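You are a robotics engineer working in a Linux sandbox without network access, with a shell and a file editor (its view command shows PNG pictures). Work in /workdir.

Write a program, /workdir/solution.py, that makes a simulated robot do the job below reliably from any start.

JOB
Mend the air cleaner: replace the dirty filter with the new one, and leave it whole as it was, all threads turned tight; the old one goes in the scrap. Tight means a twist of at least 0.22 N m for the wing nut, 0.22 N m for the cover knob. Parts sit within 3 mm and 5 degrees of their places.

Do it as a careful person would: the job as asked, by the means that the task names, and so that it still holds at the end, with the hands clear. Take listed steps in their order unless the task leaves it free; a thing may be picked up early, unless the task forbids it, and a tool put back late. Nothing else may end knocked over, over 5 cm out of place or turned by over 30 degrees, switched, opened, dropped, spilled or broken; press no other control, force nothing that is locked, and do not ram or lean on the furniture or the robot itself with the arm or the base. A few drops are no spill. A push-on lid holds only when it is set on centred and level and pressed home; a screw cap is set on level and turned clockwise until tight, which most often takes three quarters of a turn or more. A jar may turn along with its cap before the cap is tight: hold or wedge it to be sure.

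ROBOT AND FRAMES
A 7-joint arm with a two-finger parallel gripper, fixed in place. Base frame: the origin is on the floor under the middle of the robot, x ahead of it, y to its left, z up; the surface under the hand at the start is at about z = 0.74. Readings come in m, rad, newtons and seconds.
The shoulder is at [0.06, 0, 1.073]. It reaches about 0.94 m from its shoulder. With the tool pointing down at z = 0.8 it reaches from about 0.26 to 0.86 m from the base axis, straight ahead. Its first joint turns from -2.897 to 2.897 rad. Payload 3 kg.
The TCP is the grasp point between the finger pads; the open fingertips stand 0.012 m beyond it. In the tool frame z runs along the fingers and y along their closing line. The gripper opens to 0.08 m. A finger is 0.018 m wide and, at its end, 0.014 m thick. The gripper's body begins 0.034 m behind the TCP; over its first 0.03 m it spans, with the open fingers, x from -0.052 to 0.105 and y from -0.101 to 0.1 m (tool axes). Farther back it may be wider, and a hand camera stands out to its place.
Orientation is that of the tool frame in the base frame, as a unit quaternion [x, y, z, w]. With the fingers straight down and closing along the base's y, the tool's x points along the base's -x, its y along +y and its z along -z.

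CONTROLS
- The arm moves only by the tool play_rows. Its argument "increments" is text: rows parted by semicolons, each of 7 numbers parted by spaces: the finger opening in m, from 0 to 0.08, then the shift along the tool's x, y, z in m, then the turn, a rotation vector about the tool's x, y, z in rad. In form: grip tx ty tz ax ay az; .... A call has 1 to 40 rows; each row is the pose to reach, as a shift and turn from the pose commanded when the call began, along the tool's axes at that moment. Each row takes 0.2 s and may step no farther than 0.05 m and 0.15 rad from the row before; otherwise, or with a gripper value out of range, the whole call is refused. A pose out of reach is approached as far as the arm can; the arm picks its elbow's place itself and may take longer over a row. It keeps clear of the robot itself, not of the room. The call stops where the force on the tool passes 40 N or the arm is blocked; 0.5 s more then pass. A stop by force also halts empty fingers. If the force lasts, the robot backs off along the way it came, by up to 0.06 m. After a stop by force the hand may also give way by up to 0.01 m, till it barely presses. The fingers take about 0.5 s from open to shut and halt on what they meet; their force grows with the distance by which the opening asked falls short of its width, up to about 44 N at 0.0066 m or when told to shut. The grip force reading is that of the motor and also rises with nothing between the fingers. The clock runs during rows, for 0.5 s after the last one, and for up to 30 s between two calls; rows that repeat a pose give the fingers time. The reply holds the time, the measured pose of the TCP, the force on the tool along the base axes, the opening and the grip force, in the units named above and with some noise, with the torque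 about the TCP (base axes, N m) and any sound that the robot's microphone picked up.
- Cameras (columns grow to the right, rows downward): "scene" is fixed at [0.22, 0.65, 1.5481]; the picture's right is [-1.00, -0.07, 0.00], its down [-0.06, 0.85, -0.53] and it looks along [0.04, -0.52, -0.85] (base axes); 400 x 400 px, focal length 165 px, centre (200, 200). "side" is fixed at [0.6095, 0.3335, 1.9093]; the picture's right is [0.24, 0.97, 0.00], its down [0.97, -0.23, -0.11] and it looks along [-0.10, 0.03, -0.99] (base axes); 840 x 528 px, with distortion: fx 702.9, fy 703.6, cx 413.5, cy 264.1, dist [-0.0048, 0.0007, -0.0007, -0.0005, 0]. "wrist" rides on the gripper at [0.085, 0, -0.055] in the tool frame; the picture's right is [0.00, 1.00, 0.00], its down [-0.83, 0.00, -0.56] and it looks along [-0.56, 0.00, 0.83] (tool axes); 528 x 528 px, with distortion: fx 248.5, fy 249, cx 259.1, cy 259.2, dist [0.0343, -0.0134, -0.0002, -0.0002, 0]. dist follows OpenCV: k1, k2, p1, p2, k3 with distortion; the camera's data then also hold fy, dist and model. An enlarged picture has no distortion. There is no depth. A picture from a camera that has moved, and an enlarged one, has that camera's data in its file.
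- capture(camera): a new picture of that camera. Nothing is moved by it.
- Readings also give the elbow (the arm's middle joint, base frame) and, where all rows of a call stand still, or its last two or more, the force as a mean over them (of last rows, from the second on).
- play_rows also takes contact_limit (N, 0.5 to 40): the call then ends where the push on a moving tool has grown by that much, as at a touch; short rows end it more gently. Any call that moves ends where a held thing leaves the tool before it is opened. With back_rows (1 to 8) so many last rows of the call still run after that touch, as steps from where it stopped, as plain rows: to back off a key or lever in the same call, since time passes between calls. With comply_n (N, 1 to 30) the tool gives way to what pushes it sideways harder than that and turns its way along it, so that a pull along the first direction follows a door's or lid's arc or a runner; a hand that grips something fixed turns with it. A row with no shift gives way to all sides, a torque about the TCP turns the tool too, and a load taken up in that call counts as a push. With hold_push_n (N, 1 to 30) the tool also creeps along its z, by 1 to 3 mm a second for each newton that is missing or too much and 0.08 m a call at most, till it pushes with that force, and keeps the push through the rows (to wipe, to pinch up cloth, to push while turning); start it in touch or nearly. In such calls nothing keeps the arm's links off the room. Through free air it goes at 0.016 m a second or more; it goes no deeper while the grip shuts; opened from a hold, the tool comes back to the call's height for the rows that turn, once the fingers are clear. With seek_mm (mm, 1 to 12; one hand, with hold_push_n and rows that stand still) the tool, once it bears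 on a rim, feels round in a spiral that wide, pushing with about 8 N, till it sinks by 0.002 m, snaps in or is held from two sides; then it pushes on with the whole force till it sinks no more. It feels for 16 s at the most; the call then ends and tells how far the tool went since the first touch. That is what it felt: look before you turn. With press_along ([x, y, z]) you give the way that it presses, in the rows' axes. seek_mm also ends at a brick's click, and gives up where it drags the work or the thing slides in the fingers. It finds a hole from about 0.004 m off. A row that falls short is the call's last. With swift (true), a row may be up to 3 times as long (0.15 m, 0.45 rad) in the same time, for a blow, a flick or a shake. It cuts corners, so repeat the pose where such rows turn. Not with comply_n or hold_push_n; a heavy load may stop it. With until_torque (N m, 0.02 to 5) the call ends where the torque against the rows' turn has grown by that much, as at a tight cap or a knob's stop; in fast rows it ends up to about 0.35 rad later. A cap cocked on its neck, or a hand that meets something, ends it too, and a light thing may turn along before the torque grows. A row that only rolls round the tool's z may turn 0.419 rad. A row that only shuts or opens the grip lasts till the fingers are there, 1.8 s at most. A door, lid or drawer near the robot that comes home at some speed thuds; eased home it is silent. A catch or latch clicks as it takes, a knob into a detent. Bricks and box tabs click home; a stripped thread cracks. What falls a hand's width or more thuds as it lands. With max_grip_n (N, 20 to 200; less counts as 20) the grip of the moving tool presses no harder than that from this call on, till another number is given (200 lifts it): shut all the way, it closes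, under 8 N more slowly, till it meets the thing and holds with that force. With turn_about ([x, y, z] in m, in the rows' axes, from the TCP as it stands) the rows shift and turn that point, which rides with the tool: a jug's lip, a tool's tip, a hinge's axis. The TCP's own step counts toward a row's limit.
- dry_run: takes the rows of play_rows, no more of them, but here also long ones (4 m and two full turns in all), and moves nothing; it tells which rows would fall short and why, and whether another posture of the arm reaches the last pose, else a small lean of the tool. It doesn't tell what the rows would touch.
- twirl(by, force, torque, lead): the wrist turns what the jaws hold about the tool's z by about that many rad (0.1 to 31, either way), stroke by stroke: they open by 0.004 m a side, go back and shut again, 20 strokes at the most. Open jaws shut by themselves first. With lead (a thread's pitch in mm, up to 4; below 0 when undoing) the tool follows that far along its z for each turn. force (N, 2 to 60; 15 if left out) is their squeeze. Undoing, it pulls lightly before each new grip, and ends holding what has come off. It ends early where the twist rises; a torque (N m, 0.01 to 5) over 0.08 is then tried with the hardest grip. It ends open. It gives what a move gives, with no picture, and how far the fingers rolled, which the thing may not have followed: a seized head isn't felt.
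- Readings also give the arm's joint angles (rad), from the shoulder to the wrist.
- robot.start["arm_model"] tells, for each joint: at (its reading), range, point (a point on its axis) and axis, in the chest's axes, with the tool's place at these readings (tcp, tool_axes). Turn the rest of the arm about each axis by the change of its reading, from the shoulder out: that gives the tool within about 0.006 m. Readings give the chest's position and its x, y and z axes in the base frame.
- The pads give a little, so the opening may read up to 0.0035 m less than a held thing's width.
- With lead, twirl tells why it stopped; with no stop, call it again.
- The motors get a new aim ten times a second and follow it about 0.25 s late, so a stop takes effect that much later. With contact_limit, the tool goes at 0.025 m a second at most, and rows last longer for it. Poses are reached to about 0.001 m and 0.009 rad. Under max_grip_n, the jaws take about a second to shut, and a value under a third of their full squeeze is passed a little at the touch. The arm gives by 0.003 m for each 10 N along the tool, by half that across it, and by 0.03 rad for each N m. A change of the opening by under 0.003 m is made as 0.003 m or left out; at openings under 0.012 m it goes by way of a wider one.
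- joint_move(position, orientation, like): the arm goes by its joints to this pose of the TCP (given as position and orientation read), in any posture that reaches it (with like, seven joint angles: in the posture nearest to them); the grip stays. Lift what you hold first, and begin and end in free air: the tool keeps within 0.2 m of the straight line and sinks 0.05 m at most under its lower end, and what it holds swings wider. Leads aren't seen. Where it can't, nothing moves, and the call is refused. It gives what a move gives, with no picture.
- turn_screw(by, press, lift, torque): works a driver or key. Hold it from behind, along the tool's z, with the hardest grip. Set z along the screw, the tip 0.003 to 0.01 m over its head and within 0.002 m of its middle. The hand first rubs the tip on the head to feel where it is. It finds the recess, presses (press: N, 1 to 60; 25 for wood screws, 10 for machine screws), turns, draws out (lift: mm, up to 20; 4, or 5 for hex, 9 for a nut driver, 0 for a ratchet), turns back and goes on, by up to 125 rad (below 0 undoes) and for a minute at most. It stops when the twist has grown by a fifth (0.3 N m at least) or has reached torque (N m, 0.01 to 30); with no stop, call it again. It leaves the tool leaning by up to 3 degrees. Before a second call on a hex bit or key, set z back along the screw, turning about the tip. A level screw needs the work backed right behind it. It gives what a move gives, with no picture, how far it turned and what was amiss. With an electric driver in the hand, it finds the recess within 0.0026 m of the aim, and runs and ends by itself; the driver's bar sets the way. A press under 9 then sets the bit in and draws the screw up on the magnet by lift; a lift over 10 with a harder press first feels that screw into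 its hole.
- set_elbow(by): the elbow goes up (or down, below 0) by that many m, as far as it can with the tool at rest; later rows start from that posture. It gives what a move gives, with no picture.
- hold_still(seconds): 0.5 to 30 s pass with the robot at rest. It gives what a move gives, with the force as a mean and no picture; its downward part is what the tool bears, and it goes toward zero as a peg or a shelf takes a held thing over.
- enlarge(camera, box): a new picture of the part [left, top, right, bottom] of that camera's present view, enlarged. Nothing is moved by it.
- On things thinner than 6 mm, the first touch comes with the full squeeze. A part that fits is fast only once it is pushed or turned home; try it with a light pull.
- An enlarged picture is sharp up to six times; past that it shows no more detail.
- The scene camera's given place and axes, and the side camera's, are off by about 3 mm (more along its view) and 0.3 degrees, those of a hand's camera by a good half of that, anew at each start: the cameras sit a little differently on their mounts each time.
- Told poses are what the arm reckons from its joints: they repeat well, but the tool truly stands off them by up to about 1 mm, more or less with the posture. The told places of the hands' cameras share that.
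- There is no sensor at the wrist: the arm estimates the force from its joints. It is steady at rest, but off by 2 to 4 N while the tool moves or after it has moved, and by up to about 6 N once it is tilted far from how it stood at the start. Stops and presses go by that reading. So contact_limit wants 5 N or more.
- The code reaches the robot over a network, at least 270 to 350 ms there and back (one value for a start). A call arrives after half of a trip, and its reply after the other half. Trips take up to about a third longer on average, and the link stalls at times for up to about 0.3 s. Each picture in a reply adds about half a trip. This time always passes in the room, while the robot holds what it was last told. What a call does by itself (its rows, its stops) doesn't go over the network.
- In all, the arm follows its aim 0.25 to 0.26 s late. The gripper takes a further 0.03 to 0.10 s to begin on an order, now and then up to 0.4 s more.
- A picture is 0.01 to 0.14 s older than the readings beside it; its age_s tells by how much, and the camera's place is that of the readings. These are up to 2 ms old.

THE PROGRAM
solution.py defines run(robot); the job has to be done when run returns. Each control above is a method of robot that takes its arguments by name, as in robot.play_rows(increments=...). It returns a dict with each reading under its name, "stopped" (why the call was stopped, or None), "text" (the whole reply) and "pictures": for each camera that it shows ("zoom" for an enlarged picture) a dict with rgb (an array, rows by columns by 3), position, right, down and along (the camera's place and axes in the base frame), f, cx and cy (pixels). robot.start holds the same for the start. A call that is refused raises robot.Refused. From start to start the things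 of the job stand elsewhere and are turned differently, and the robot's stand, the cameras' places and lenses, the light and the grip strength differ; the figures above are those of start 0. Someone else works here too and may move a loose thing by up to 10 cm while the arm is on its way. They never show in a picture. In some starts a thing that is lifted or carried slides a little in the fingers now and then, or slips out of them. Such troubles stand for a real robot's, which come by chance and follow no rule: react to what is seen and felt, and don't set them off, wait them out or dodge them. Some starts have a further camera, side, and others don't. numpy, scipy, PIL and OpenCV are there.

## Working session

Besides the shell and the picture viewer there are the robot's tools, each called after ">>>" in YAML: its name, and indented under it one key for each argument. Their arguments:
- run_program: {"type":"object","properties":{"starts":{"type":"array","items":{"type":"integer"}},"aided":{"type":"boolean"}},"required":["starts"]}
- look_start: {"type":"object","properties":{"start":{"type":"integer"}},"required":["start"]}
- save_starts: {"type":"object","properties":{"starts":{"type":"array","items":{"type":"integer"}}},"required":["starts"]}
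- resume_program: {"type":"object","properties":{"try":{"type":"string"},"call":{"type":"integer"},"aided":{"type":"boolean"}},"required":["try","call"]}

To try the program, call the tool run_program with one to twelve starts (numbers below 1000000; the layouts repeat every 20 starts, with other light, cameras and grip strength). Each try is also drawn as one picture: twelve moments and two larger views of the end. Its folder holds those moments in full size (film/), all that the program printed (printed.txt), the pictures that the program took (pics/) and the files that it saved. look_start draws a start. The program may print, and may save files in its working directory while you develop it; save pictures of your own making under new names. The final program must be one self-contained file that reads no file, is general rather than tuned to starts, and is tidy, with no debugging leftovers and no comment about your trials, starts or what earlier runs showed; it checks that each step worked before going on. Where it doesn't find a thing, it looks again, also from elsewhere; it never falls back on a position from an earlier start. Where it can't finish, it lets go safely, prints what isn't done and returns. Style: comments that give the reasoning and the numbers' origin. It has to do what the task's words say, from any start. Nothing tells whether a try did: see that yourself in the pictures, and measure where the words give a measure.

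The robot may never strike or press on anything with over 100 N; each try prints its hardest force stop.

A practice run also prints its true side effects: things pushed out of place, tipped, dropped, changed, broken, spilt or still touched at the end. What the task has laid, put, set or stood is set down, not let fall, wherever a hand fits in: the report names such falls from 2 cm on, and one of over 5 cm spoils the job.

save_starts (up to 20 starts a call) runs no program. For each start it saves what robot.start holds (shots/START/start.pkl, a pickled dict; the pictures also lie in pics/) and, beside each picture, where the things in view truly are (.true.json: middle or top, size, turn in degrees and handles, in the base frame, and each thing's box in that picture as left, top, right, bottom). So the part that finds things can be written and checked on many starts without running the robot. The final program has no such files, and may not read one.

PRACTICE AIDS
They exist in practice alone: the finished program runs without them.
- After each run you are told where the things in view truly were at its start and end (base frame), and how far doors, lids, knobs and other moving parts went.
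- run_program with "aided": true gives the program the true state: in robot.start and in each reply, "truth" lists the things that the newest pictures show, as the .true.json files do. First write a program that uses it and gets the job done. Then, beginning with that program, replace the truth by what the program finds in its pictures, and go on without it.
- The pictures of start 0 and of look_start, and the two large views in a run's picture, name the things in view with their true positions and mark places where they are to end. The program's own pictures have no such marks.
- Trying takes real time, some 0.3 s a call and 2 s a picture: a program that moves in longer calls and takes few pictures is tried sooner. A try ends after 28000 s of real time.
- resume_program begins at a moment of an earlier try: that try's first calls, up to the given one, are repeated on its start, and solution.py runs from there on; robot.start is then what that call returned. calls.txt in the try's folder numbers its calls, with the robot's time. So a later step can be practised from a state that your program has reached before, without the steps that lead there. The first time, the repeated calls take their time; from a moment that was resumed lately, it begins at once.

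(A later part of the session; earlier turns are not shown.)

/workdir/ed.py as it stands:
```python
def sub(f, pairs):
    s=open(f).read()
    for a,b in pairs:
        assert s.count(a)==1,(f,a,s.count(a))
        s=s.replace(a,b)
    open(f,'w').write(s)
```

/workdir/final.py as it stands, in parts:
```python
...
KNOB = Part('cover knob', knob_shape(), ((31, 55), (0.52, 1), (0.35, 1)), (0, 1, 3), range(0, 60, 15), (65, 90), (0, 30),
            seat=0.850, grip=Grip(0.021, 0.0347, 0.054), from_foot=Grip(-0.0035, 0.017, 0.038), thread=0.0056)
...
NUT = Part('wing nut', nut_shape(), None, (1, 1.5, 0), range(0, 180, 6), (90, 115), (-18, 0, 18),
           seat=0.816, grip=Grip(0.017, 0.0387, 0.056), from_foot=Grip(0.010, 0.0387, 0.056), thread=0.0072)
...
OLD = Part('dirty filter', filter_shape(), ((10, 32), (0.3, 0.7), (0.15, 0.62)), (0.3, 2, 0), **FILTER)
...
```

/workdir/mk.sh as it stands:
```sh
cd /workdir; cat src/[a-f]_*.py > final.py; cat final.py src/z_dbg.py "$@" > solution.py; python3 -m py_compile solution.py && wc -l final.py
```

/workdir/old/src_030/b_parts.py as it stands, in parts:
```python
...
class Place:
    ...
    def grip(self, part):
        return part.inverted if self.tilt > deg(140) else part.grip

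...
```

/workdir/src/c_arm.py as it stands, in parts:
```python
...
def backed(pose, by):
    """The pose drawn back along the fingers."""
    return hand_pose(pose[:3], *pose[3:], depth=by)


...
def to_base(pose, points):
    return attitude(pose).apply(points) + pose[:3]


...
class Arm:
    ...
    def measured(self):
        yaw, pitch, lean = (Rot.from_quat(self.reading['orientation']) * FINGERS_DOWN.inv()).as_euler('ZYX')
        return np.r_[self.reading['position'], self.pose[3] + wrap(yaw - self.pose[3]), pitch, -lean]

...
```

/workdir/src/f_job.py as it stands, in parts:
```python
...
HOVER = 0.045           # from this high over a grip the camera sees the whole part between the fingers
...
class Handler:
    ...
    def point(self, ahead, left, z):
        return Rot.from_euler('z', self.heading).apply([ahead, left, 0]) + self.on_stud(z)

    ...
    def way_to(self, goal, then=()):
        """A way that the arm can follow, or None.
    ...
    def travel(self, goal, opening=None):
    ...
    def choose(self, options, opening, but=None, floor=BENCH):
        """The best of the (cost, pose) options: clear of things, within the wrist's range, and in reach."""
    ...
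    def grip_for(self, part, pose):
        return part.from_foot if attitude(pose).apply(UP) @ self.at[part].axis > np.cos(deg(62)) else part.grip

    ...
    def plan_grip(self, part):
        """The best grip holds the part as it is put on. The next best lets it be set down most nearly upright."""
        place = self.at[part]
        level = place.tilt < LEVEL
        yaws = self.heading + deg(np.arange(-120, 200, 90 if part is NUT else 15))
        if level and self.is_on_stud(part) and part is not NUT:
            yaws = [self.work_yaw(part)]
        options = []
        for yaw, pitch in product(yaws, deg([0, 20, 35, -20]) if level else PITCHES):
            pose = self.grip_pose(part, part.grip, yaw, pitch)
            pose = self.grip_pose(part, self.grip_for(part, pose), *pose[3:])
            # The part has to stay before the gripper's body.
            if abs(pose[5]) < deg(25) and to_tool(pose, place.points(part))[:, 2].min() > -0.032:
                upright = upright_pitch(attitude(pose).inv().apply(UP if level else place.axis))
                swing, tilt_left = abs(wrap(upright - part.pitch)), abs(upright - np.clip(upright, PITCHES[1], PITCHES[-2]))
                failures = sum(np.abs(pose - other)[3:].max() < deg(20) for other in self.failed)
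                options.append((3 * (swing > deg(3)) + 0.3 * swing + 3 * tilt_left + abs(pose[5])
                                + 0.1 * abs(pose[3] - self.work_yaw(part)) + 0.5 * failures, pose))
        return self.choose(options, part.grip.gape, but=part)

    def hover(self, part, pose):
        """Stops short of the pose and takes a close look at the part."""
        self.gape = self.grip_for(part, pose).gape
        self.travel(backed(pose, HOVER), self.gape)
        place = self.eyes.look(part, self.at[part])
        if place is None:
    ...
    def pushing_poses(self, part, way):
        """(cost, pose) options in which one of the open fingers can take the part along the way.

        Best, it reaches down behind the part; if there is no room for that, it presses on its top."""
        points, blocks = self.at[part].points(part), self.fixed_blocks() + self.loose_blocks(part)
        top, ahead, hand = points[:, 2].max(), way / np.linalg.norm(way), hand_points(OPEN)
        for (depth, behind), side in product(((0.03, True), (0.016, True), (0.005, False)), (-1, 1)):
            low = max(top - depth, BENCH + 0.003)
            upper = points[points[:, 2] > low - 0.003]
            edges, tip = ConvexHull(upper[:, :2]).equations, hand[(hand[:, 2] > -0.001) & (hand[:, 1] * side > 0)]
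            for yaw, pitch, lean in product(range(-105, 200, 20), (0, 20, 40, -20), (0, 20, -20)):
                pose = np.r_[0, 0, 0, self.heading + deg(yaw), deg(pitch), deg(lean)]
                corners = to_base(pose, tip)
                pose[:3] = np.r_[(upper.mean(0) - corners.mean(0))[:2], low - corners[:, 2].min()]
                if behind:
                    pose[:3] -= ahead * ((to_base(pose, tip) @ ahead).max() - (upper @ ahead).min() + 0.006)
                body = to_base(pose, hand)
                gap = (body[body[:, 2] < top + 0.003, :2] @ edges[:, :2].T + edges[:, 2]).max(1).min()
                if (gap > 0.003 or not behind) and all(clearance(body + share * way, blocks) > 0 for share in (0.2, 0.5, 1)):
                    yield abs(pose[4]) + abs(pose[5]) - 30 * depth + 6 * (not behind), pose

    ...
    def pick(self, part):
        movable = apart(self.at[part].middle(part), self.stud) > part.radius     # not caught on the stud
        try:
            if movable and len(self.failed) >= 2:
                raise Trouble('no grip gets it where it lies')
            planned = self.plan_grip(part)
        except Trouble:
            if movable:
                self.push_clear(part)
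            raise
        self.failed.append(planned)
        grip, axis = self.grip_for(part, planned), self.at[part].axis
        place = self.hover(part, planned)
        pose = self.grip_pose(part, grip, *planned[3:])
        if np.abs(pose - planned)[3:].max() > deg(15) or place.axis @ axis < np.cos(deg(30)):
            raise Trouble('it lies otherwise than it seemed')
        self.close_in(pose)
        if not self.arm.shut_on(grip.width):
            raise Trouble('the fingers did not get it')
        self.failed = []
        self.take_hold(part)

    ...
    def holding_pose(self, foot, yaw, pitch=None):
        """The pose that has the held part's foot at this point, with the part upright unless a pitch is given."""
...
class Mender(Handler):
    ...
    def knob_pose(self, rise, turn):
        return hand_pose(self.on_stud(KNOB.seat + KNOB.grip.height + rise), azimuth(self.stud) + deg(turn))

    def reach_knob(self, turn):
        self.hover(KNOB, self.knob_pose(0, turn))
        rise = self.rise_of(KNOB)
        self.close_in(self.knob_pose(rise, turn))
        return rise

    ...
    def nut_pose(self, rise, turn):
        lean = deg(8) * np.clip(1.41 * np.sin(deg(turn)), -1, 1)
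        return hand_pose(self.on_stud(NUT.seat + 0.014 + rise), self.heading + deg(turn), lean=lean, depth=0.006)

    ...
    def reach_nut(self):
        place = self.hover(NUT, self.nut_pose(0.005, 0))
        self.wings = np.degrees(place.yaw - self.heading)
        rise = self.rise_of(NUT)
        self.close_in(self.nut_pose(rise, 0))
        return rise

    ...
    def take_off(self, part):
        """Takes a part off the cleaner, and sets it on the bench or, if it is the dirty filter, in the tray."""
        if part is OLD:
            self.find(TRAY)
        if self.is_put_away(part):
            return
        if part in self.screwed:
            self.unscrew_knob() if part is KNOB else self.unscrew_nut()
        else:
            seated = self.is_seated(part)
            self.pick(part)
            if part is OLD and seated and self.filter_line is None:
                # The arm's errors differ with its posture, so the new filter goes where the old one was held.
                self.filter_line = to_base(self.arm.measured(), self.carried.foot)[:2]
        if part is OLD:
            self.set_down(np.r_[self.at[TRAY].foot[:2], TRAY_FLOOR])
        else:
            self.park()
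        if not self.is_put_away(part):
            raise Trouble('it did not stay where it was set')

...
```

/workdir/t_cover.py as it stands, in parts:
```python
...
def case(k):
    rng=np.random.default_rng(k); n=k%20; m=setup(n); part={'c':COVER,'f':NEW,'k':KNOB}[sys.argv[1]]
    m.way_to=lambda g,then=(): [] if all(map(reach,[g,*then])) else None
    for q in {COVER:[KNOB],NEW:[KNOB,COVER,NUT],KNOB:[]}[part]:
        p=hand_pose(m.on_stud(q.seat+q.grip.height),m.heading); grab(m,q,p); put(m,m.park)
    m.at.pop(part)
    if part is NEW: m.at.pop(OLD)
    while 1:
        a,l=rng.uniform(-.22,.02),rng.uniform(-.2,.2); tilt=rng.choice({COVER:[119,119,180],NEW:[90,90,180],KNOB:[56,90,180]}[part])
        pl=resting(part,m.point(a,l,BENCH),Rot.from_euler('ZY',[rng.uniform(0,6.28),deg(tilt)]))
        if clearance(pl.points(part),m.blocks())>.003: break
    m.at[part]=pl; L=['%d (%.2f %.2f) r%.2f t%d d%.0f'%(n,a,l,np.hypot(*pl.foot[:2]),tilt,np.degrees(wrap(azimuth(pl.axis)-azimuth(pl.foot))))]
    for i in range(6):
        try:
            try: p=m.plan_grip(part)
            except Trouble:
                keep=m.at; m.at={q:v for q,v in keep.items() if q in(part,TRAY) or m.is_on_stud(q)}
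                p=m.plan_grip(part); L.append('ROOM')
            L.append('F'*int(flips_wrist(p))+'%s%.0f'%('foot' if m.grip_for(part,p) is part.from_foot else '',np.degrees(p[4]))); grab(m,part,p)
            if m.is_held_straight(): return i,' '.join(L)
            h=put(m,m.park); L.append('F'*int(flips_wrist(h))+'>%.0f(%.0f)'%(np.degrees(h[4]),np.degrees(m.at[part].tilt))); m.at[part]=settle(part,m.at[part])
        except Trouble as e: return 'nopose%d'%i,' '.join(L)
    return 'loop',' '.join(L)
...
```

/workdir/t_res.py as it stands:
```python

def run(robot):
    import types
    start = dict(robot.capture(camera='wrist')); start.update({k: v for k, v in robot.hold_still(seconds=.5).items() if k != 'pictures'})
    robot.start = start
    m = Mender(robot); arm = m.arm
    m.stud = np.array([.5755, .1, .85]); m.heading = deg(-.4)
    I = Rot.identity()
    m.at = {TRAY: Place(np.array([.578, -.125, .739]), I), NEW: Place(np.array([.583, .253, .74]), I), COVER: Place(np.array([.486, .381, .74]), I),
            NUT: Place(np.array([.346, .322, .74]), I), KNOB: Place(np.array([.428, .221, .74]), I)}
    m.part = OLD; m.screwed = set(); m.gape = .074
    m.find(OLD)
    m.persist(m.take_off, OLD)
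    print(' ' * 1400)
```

```bash
cd /workdir && grep -E " 50[0-5]\.[0-9] s" runs/038_start62/calls.txt; python3 - <<'EOF'
from ed import sub
sub('src/f_job.py',[
('''        return self.choose(options, part.grip.gape, but=part)

    def hover(self, part, pose):
        """Stops short of the pose and takes a close look at the part."""
        self.gape = self.grip_for(part, pose).gape
        self.travel(backed(pose, HOVER), self.gape)
''','''        try:
            pose, less = self.choose(options, part.grip.gape, but=part), 0.0
        except Trouble:     # in a tight corner, 0.004 m on each side of the part has to do
            pose, less = self.choose(options, part.grip.gape - 0.01, but=part), 0.01
        return pose, self.grip_for(part, pose).gape - less

    def hover(self, part, pose, gape):
        """Stops short of the pose and takes a close look at the part."""
        self.gape = gape
        self.travel(backed(pose, HOVER), gape)
'''),
('''"""The best grip holds the part as it is put on. The next best lets it be set down most nearly upright."""''',
 '''"""The pose and the opening for taking a part.

        The best grip holds it as it is put on. The next best lets it be set down most nearly upright."""'''),
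("            planned = self.plan_grip(part)\n","            planned, gape = self.plan_grip(part)\n"),
("self.hover(part, planned)","self.hover(part, planned, gape)"),
("self.hover(KNOB, self.knob_pose(0, turn))","self.hover(KNOB, self.knob_pose(0, turn), KNOB.grip.gape)"),
("self.hover(NUT, self.nut_pose(0.005, 0))","self.hover(NUT, self.nut_pose(0.005, 0), NUT.grip.gape)"),
('''                self.filter_line = to_base(self.arm.measured(), self.carried.foot)[:2]
''','''                self.filter_line = to_base(self.arm.measured(), self.carried.foot)[:2]
            if part is OLD and seated:
                # It is carried over open bench: what falls beside the intake pipe is hard to get at.
                aside = self.holding_pose(self.point(-0.11, 0, 0.81), *self.arm.pose[3:5])
                if self.way_to(aside):
                    self.travel(aside)
'''),
("6 * (not behind), pose","(not behind) * (6 + 2 * (side * lean >= 0)), pose"),
])
EOF
sed -i 's/p=m.plan_grip(part);/p=m.plan_grip(part)[0];/g; s/try: p=m.plan_grip(part)$/try: p=m.plan_grip(part)[0]/' t_plan.py t_cover.py
sed 's/    m.persist(m.take_off, OLD)/    m.push_clear(OLD); m.find(OLD); m.persist(m.take_off, OLD)/' t_res.py > t_res2.py; sh mk.sh t_res2.py
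```

```text
231 500.1 s play_rows
232 501.1 s play_rows
233 502.1 s joint_move
234 502.5 s dry_run
235 502.8 s dry_run
236 505.0 s play_rows
237 505.4 s capture
1543 final.py
```

```bash
cd /workdir; ls; wc -l src/*.py; cat mk.sh; cat t_res2.py; cat t_res.py; cat t_quiet.py
```

```text
__pycache__
base.py
camerr.pkl
cat.py
col.py
dm.py
dv.py
ed.py
final.py
lg.py
m_side.png
m_wrist.png
mk.sh
mont.py
old
pics
runs
scale.py
shots
sm.py
solution.py
src
start0
t1.txt
t2.py
t2.txt
t_before.txt
t_col.py
t_cover.py
t_drop.py
t_geo.py
t_ident.py
t_match.py
t_near.py
t_plan.py
t_quiet.py
t_res.py
t_res2.py
t_start.py
t_tray.py
t_x.py
t_y.py
tools.py
topview.py
tr.sh
tune.py
tune2.py
tune3.py
tune4.py
v.png
v2.png
vis.py
vt.py
   54 src/a_head.py
  137 src/b_parts.py
  244 src/c_arm.py
  215 src/d_view.py
  117 src/e_eyes.py
  776 src/f_job.py
   69 src/z_dbg.py
 1612 total
cd /workdir; cat src/[a-f]_*.py > final.py; cat final.py src/z_dbg.py "$@" > solution.py; python3 -m py_compile solution.py && wc -l final.py

def run(robot):
    import types
    start = dict(robot.capture(camera='wrist')); start.update({k: v for k, v in robot.hold_still(seconds=.5).items() if k != 'pictures'})
    robot.start = start
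    m = Mender(robot); arm = m.arm
    m.stud = np.array([.5755, .1, .85]); m.heading = deg(-.4)
    I = Rot.identity()
    m.at = {TRAY: Place(np.array([.578, -.125, .739]), I), NEW: Place(np.array([.583, .253, .74]), I), COVER: Place(np.array([.486, .381, .74]), I),
            NUT: Place(np.array([.346, .322, .74]), I), KNOB: Place(np.array([.428, .221, .74]), I)}
    m.part = OLD; m.screwed = set(); m.gape = .074
    m.find(OLD)
    m.push_clear(OLD); m.find(OLD); m.persist(m.take_off, OLD)
    print(' ' * 1400)

def run(robot):
    import types
    start = dict(robot.capture(camera='wrist')); start.update({k: v for k, v in robot.hold_still(seconds=.5).items() if k != 'pictures'})
    robot.start = start
    m = Mender(robot); arm = m.arm
    m.stud = np.array([.5755, .1, .85]); m.heading = deg(-.4)
    I = Rot.identity()
    m.at = {TRAY: Place(np.array([.578, -.125, .739]), I), NEW: Place(np.array([.583, .253, .74]), I), COVER: Place(np.array([.486, .381, .74]), I),
            NUT: Place(np.array([.346, .322, .74]), I), KNOB: Place(np.array([.428, .221, .74]), I)}
    m.part = OLD; m.screwed = set(); m.gape = .074
    m.find(OLD)
    m.persist(m.take_off, OLD)
    print(' ' * 1400)

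_run = run
def run(robot):
    import builtins
    L = []; p = builtins.print
    def pr(*a, **k):
        p(*a, **k)
        if a and isinstance(a[0], str) and a[0].startswith(('cover knob:', 'filter cover:', 'wing nut:', 'new filter:', 'dirty filter:', 'The air', 'Stopped')): L.append(a[0][:90])
    globals()['print'] = pr
    _run(robot)
    p(' ' * 1400); p(' / '.join(L))
```

```bash
cd /workdir; cat src/a_head.py src/b_parts.py src/c_arm.py
```

```text
"""Changes the filter of an engine's air cleaner.

The cover knob, the cover, the wing nut and the dirty filter come off the stud in turn. The
dirty filter goes in the scrap tray, and the cleaner is built up again with the new one.
Parts are found by their colours and then placed exactly by fitting their outlines to enlarged
wrist pictures. Every move onto a part or a seat ends by touch, and every step is checked by
touch or sight and tried again if it failed.

Lengths are in m and angles in rad unless noted.
"""
from contextlib import suppress
from dataclasses import dataclass
from functools import lru_cache
from itertools import chain, product

import cv2
import numpy as np
from numpy.lib.stride_tricks import sliding_window_view
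from scipy.ndimage import map_coordinates
from scipy.spatial import ConvexHull
from scipy.spatial.transform import Rotation as Rot

deg = np.radians
UP = np.array([0.0, 0.0, 1.0])

# Heights over the floor, and places in the cleaner's frame, measured on the engine.
BENCH = 0.740
STUD_TOP = 0.860
ENGINE_TOP = 0.905
SHROUD_AHEAD = 0.175    # from the stud to the middle of the engine's red shroud
TRAY_LEFT = -0.225      # the scrap tray stands beside the cleaner; it is looked for from there
TRAY_FLOOR = 0.744


class Trouble(Exception):
    """A step did not work; it may be tried again."""


class GiveUp(Exception):
    """The job cannot be finished."""


def wrap(angle, period=2 * np.pi):
    return (angle + period / 2) % period - period / 2


def azimuth(point):
    return np.arctan2(point[1], point[0])


def apart(a, b):
    """The distance of two points as seen from above."""
    return np.hypot(a[0] - b[0], a[1] - b[1])


# ---------------------------------------------------------------------------------------------
# The parts. A shape is a list of convex solids and a list of faces whose edges show inside the
# outline. They are given in mm, as measured in enlarged pictures, with the origin in the
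# middle of the part's foot and z along its hole.

def ring(radius, z, x=0.0, y=0.0):
    angle = np.linspace(0, 2 * np.pi, 48, endpoint=False)
    return np.c_[x + radius * np.cos(angle), y + radius * np.sin(angle), np.full(48, z)] / 1000


def lathe(*profile, x=0.0, y=0.0):
    return np.vstack([ring(radius, z, x, y) for radius, z in profile])


def knob_shape():
    def disc(radius, **centre):
        return lathe((radius - 1.5, 12.7), (radius, 14.2), (radius, 23.5), (radius - 1.5, 25), **centre)
    lobes = [disc(5.6, x=12.5 * np.cos(angle), y=12.5 * np.sin(angle)) for angle in deg(np.arange(0, 360, 60))]
    return [lathe((9, 0), (9, 12.7)), disc(15.6)] + lobes, [ring(8.7, 0), ring(3, 0)]


def cover_shape():
    solids = [lathe((43.5, 0), (43.2, 31), (41.3, 37.7), (27, 45)), lathe((27, 45), (24.5, 65.5), (24, 66))]
    return solids, [ring(41.3, 37.7), ring(24, 66), ring(3.5, 66), ring(43.2, 0)]


def filter_shape():
    solids = [lathe((27, 0), (28.2, 1), (28.2, 3.6)), lathe((27.3, 3.6), (27.3, 26.4)),
              lathe((28.2, 26.4), (28.2, 29.8), (27.1, 32))]
    return solids, [ring(4.5, 32), ring(28.2, 26.4), ring(17.5, 0), ring(28.2, 3.6)]


def nut_shape():
    def wing(side, corners):
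        return np.array([[x, side * y, z] for y, z in corners for x in (-1.6, 1.6)]) / 1000
    edge = [(6.6, 8.5), (15, 18), (19.7, 16.6), (19.7, 11.1), (11.1, 2.4), (6.6, 1.2)]
    solids = [lathe((7.6, 0), (7.6, 9)), wing(1, edge), wing(-1, edge)]
    backs = [wing(side, edge[i:i + 2]) for side in (-1, 1) for i in (0, 1)]
    return solids, backs + [ring(7.5, 9), ring(5, 9), ring(7.3, 0), ring(4, 0)]


def tray_shape():
    def rim(radius, z):
        return np.vstack([ring(radius, z, x, y)[::3] for x in (-50, 50) for y in (-65, 65)])
    return [np.vstack([rim(6, 0), rim(10, 30)])], [rim(10, 30)]


@dataclass
class Grip:
    height: float           # how far over its foot the fingers take a part
    width: float            # the opening that is read when it is held there
    gape: float             # the opening that passes it with about 0.01 m to spare on each side
    aside: float = 0.0      # how far off its axis, along the closing line


@dataclass(eq=False)
class Part:
    name: str
    shape: tuple
    colour: tuple           # ranges of hue (degrees), saturation and value; None for bare metal
    layers: tuple           # how much brightness, redness and greenness tell its edges
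    spins: tuple = (0,)     # the turns about its axis (degrees) that give different outlines
    tilts: tuple = ()       # the tilts (degrees) at which it may lie when toppled
    rolls: tuple = (0,)     # and its turns about its axis then
    seat: float = 0.0       # the height of its foot in the assembled cleaner
    grip: Grip = None
    from_foot: Grip = None  # the grip of a hand that has to come from the side of its foot
    pitch: float = 0.0      # how far the hand has to be tipped to take it off its seat
    depth: float = 0.0      # how far beyond the TCP its axis then crosses the fingers
    thread: float = 0.0     # how far it rises on its thread before it is free

    def __post_init__(self):
        self.points = np.vstack(self.shape[0])
        self.height = self.points[:, 2].max()
        self.radius = np.hypot(*self.points[:, :2].T).max()


RED = (-12, 9), (0.4, 1), (0.2, 1)
KNOB = Part('cover knob', knob_shape(), ((31, 55), (0.52, 1), (0.35, 1)), (0, 1, 3), range(0, 60, 15), (65, 90), (0, 30),
            seat=0.850, grip=Grip(0.021, 0.0347, 0.054), from_foot=Grip(-0.0035, 0.017, 0.038), thread=0.0056)
# The cover's skirt is wider than the jaws: from that side, it is pinched by its wall.
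COVER = Part('filter cover', cover_shape(), ((-180, 180), (0, 0.25), (0, 0.27)), (1, 1, 0), (0,), (90, 120),
             seat=0.784, grip=Grip(0.059, 0.0525, 0.074), from_foot=Grip(0.004, 0.0025, 0.022, aside=0.042))
NUT = Part('wing nut', nut_shape(), None, (1, 1.5, 0), range(0, 180, 6), (90, 115), (-18, 0, 18),
           seat=0.816, grip=Grip(0.017, 0.0387, 0.056), from_foot=Grip(0.010, 0.0387, 0.056), thread=0.0072)
# The filter sits so low that a level hand would strike the shroud; tipped, it stays clear.
FILTER = dict(tilts=(90,), seat=0.784, grip=Grip(0.026, 0.055, 0.074), from_foot=Grip(0.006, 0.055, 0.074),
              pitch=deg(35), depth=0.005)
OLD = Part('dirty filter', filter_shape(), ((10, 32), (0.3, 0.7), (0.15, 0.62)), (0.3, 2, 0), **FILTER)
NEW = Part('new filter', filter_shape(), ((10, 29), (0.7, 1), (0.4, 1)), (0.3, 2, 0), **FILTER)
TRAY = Part('scrap tray', tray_shape(), ((-180, 180), (0, 0.25), (0.27, 1)), (1, 2, 0), range(0, 180, 6))


LEVEL = deg(6)      # a smaller tilt may be the pictures' error


@dataclass
class Place:
    """Where a part is, and the share of its outline that was seen there."""
    foot: np.ndarray
    turn: Rot
    score: float = 0.0

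    @property
    def axis(self):
        return self.turn.apply(UP)

    @property
    def tilt(self):
        return np.arccos(np.clip(self.axis[2], -1, 1))

    @property
    def yaw(self):
        """The yaw of a hand that closes along the part's y, as the wings of the nut lie."""
        return azimuth(self.turn.apply([0, 1, 0])) - np.pi / 2

    def points(self, part):
        return self.turn.apply(part.points) + self.foot

    def middle(self, part):
        return self.foot + self.axis * part.height / 2

    def is_like(self, other):
        return np.linalg.norm(self.foot - other.foot) < 0.012 and np.dot(self.axis, other.axis) > np.cos(deg(15))


def standing(part, foot):
    """The ways in which a part may stand upright at a point."""
    return [Place(np.array(foot, float), Rot.from_euler('z', deg(spin))) for spin in part.spins]


def resting(part, point, turn):
    """A part that rests, turned so, on a surface, with its middle over this point of it."""
    middle = turn.apply(UP) * part.height / 2
    return Place(point - np.r_[middle[:2], turn.apply(part.points)[:, 2].min()], turn)


# ---------------------------------------------------------------------------------------------
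# The arm. A pose is [x, y, z, yaw, pitch, lean] of the TCP. With all angles zero the fingers
# point down and close along the base's y. Pitch tips the hand about its closing line, camera
# side down when negative; lean tips it sideways. Yaw is not wrapped, as the wrist cannot wrap.

FINGERS_DOWN = Rot.from_quat([0, 1, 0, 0])
OPEN = 0.08


def attitude(pose):
    return Rot.from_euler('ZYX', [pose[3], pose[4], -pose[5]]) * FINGERS_DOWN


def hand_pose(point, yaw, pitch=0.0, lean=0.0, depth=0.0):
    """The pose that has the point this far beyond the TCP."""
    pose = np.r_[point, yaw, pitch, lean]
    pose[:3] -= attitude(pose).apply([0, 0, depth])
    return pose


def raised(pose, by):
    return pose + [0, 0, by, 0, 0, 0]


def backed(pose, by):
    """The pose drawn back along the fingers."""
    return hand_pose(pose[:3], *pose[3:], depth=by)


def upright_pitch(axis):
    """The pitch of the hand that sets this axis of the tool frame upright."""
    return np.arctan2(axis[0], -axis[2])


def flips_wrist(pose):
    """Near the bench the forearm points down and 20 to 45 degrees outward. Fingers that come in line with it, or
    point farther out, make the wrist flip over."""
    outward, sideways, _ = Rot.from_euler('z', -azimuth(pose)).apply(attitude(pose).apply(UP))
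    return outward > np.sin(deg(36 if abs(sideways) > np.sin(deg(14)) else 21))


def to_base(pose, points):
    return attitude(pose).apply(points) + pose[:3]


def to_tool(pose, points):
    return attitude(pose).inv().apply(points - pose[:3])


def split(start, poses, step, turn=0.145):
    """Poses from start on through the given ones, at most a step and a turn apart."""
    rows = []
    for pose in poses:
        change = pose - start
        angle = np.hypot(abs(change[3]) + abs(change[5]), change[4])    # at worst, yaw and lean add up
        count = int(np.ceil(max(np.linalg.norm(change[:3]) / step, angle / turn, 1)))
        rows += [start + change * k / count for k in range(1, count + 1)]
        start = pose
    return rows


def finger(side, opening):
    """Corners in the tool frame that enclose a finger, as the wrist camera sees it."""
    sections = (0.0105, -0.001, 0.0135), (0.0105, 0.016, 0.0135), (0.012, -0.001, -0.034), (0.016, 0.035, -0.034)
    return np.array([[x, side * (opening / 2 + y), z] for half, y, z in sections for x in (-half, half)])


@lru_cache
def hand_points(opening):
    """Points all through the fingers, the gripper's body, the camera and the wrist, in the tool frame."""
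    boxes = [((-0.009, 0.009), (side * opening / 2, side * (opening / 2 + thickness)), length)
             for side in (-1, 1) for thickness, length in ((0.016, (-0.012, 0.012)), (0.03, (-0.034, -0.022)))]
    boxes += [((-0.02, 0.02), (-0.07, 0.07), (-0.048, -0.034)),
              ((-0.04, 0.04), (-0.101, 0.101), (-0.10, -0.048)),
              ((0.052, 0.105), (-0.035, 0.035), (-0.08, -0.052)),
              ((-0.052, 0.052), (-0.052, 0.052), (-0.25, -0.046))]
    grids = [np.meshgrid(*[np.linspace(a, b, 2 + int(abs(b - a) / 0.015)) for a, b in box]) for box in boxes]
    return np.vstack([np.stack(grid, -1).reshape(-1, 3) for grid in grids])


class Arm:
    """Plays rows, and keeps track of the commanded pose, from which the rows count."""

    def __init__(self, robot):
        self.robot = robot
        self.reading = robot.start
        # The wrist's range is centred 45 degrees left of the arm's direction; that unwraps the yaw.
        self.pose = np.r_[0, 0, 0, azimuth(robot.start['position']) + deg(45), 0, 0]
        self.pose = self.measured()
        self.grip = OPEN
        self.held = None    # the opening at which a part is held

    def measured(self):
        yaw, pitch, lean = (Rot.from_quat(self.reading['orientation']) * FINGERS_DOWN.inv()).as_euler('ZYX')
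        return np.r_[self.reading['position'], self.pose[3] + wrap(yaw - self.pose[3]), pitch, -lean]

    def text(self, rows):
        lines, last = [], np.zeros(3)
        for row in rows:
            turn = (attitude(self.pose).inv() * attitude(row)).as_rotvec()
            if np.linalg.norm(turn - last) > np.pi:     # past half a turn, go on the long way round
                turn *= 1 - 2 * np.pi / np.linalg.norm(turn)
            lines.append(' '.join('%.5f' % value for value in (self.grip, *to_tool(self.pose, row[:3]), *turn)))
            last = turn
        return ';'.join(lines)

    def play(self, increments, goal, **options):
        """One call of play_rows. Returns why it stopped early, if it did."""
        try:
            self.reading = self.robot.play_rows(increments=increments, **options)
        except self.robot.Refused as refusal:
            raise Trouble('a move was refused (%s)' % refusal)
        stopped = self.reading['stopped']
        start, self.pose = self.pose, goal
        way = goal - start
        if stopped and "row's line" in stopped and way[:3].any():
            self.pose = start + way * np.dot(self.measured()[:3] - start[:3], way[:3]) / np.dot(way[:3], way[:3])
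        elif stopped:
            self.pose = start + way / 2     # the yaw is within half a turn of this one
            self.pose = self.measured()
        if self.held and abs(self.reading['opening'] - self.held) > 0.004:
            # The fingers have closed further: in the air, or on the part where it is thinner.
            self.reading = self.robot.hold_still(seconds=1.5)
            self.held = self.reading['opening'] if self.reading['opening'] > 0.001 else None
            raise Trouble('it slipped in the fingers')
        return stopped

    def move(self, *poses, grip=None, step=0.04, **options):
        """Moves through the poses. Returns why it stopped early, if it did."""
        if grip is not None:
            self.grip = grip
        rows = split(self.pose, poses or [self.pose], step, 0.4 if options.get('swift') else 0.145)
        for first in range(0, len(rows), 40):
            chunk = rows[first:first + 40]
            stopped = self.play(self.text(chunk), chunk[-1], **options)
            if stopped and 'left the tool' in stopped:
                # The opening shows that nothing was lost (a pushed wing loses touch, too): go on.
                nearest = np.argmin(np.linalg.norm((np.array(chunk) - self.pose) * [1, 1, 1, 0.1, 0.1, 0.1], axis=1))
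                return self.move(*rows[min(first + nearest + 1, len(rows) - 1):], step=step, **options)
            if stopped:
                return stopped
        return None

    def go(self, *poses, **options):
        """A move through free air, which has to arrive. A small miss, as is left by a push, is made up for once."""
        for _ in range(2):
            stopped = self.move(*poses, **options)
            error = self.measured() - self.pose
            miss = np.linalg.norm(error[:3])
            if not stopped and miss < 0.003 and np.abs(error[3:]).max() < 0.05:
                # Sums of many steps drift, and single readings show the joints' friction: blend the two.
                self.pose = self.pose + 0.4 * error
                return
            self.pose, poses = self.measured(), poses[-1:]
            if stopped or miss > 0.01:
                break
        raise Trouble('the hand did not arrive (%s)' % (stopped or 'out of reach'))

    def feel(self, pose):
        """Moves slowly till it touches, with the least force that can be told. Did it touch?"""
        return bool(self.move(pose, step=0.004, contact_limit=5))

    def lower(self, pose, beyond=0.0, slack=0.002):
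        """Feels its way down to the pose, and lower by beyond. Did it get there?

        An early touch is tried twice, as the force reading alone may wander that much."""
        for _ in range(2):
            self.feel(raised(pose, -beyond))
            if self.pose[2] < pose[2] + slack:
                return True
        return False

    def roll(self, by, grip, **options):
        """Turns the level hand about its axis, after a row that sets the grip."""
        self.grip = grip
        count = int(np.ceil(abs(by) / 0.35))
        rows = ['%.5f 0 0 0 0 0 %.5f' % (grip, -by * k / max(count, 1)) for k in range(count + 1)]
        return self.play(';'.join(rows), self.pose + [0, 0, 0, by, 0, 0], **options)

    def unwind(self, pose):
        """Draws back, rises and goes by the joints to a high, level pose, with the elbow up and the wrist straight.

        Rows leave the elbow wherever it has drifted, and from there the wrist may flip or meet its limits."""
        self.move(backed(self.pose, 0.03))
        self.move(raised(self.pose, max(0, pose[2] - self.pose[2])))
        like = [azimuth(pose), -0.4, 0, 2.3, 0, 1.2, azimuth(pose) - pose[3]]
        with suppress(self.robot.Refused):
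            self.reading = self.robot.joint_move(position=pose[:3].tolist(), orientation=attitude(pose).as_quat().tolist(),
                                                 like=[float(angle) for angle in like])
            self.pose = pose
        self.pose = self.measured()

    def can_follow(self, way):
        rows = way[::-int(np.ceil(len(way) / 40))][::-1]
        try:
            return self.robot.dry_run(increments=self.text(rows))['text'].startswith('every row is in reach')
        except self.robot.Refused:
            return False

    def shut_on(self, width, force=200, slack=0.002):
        """Shuts the fingers. Is something of this width between them?"""
        self.move(grip=0.0, max_grip_n=force)
        if abs(self.reading['opening'] - width) < slack:
            self.held = self.reading['opening']
        return self.held is not None

    def release(self, opening):
        self.held = None
        self.move(grip=opening)


@dataclass
class Block:
    """An obstacle that stands on the bench: a rectangle, grown by a radius, up to a height."""
    centre: np.ndarray
    top: float
    radius: float = 0.0
    half: tuple = (0.0, 0.0)
    yaw: float = 0.0

    def aside(self, points):
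        """How far points are from it as seen from above; below zero within it."""
        beyond = np.abs(Rot.from_euler('z', -self.yaw).apply(points - self.centre)[:, :2]) - self.half
        return np.linalg.norm(np.maximum(beyond, 0), axis=1) + np.minimum(beyond.max(1), 0) - self.radius


def clearance(points, blocks):
    return min(np.maximum(block.aside(points), points[:, 2] - block.top).min() for block in blocks)


def crowding(spot, blocks, upright=False):
    """How far a spot on the bench falls short of having room for the hand, and of being well in reach.

    Nearer than 0.48 m, a level hand is in line with the forearm. A toppled part needs reach to spare."""
    reach = np.hypot(*spot[:2])
    return max(0, 0.13 - clearance(spot[None], blocks)) + max(0, 0.48 - reach, reach - (0.72 if upright else 0.62))


def rise_needed(points, blocks, floor, margin):
    """How far the points must rise to be over the floor, and by the margin over blocks within 0.012 m."""
    rises = [np.max(block.top + margin - points[block.aside(points) < 0.012, 2], initial=0) for block in blocks]
    return max(floor - points[:, 2].min(), *rises)
```

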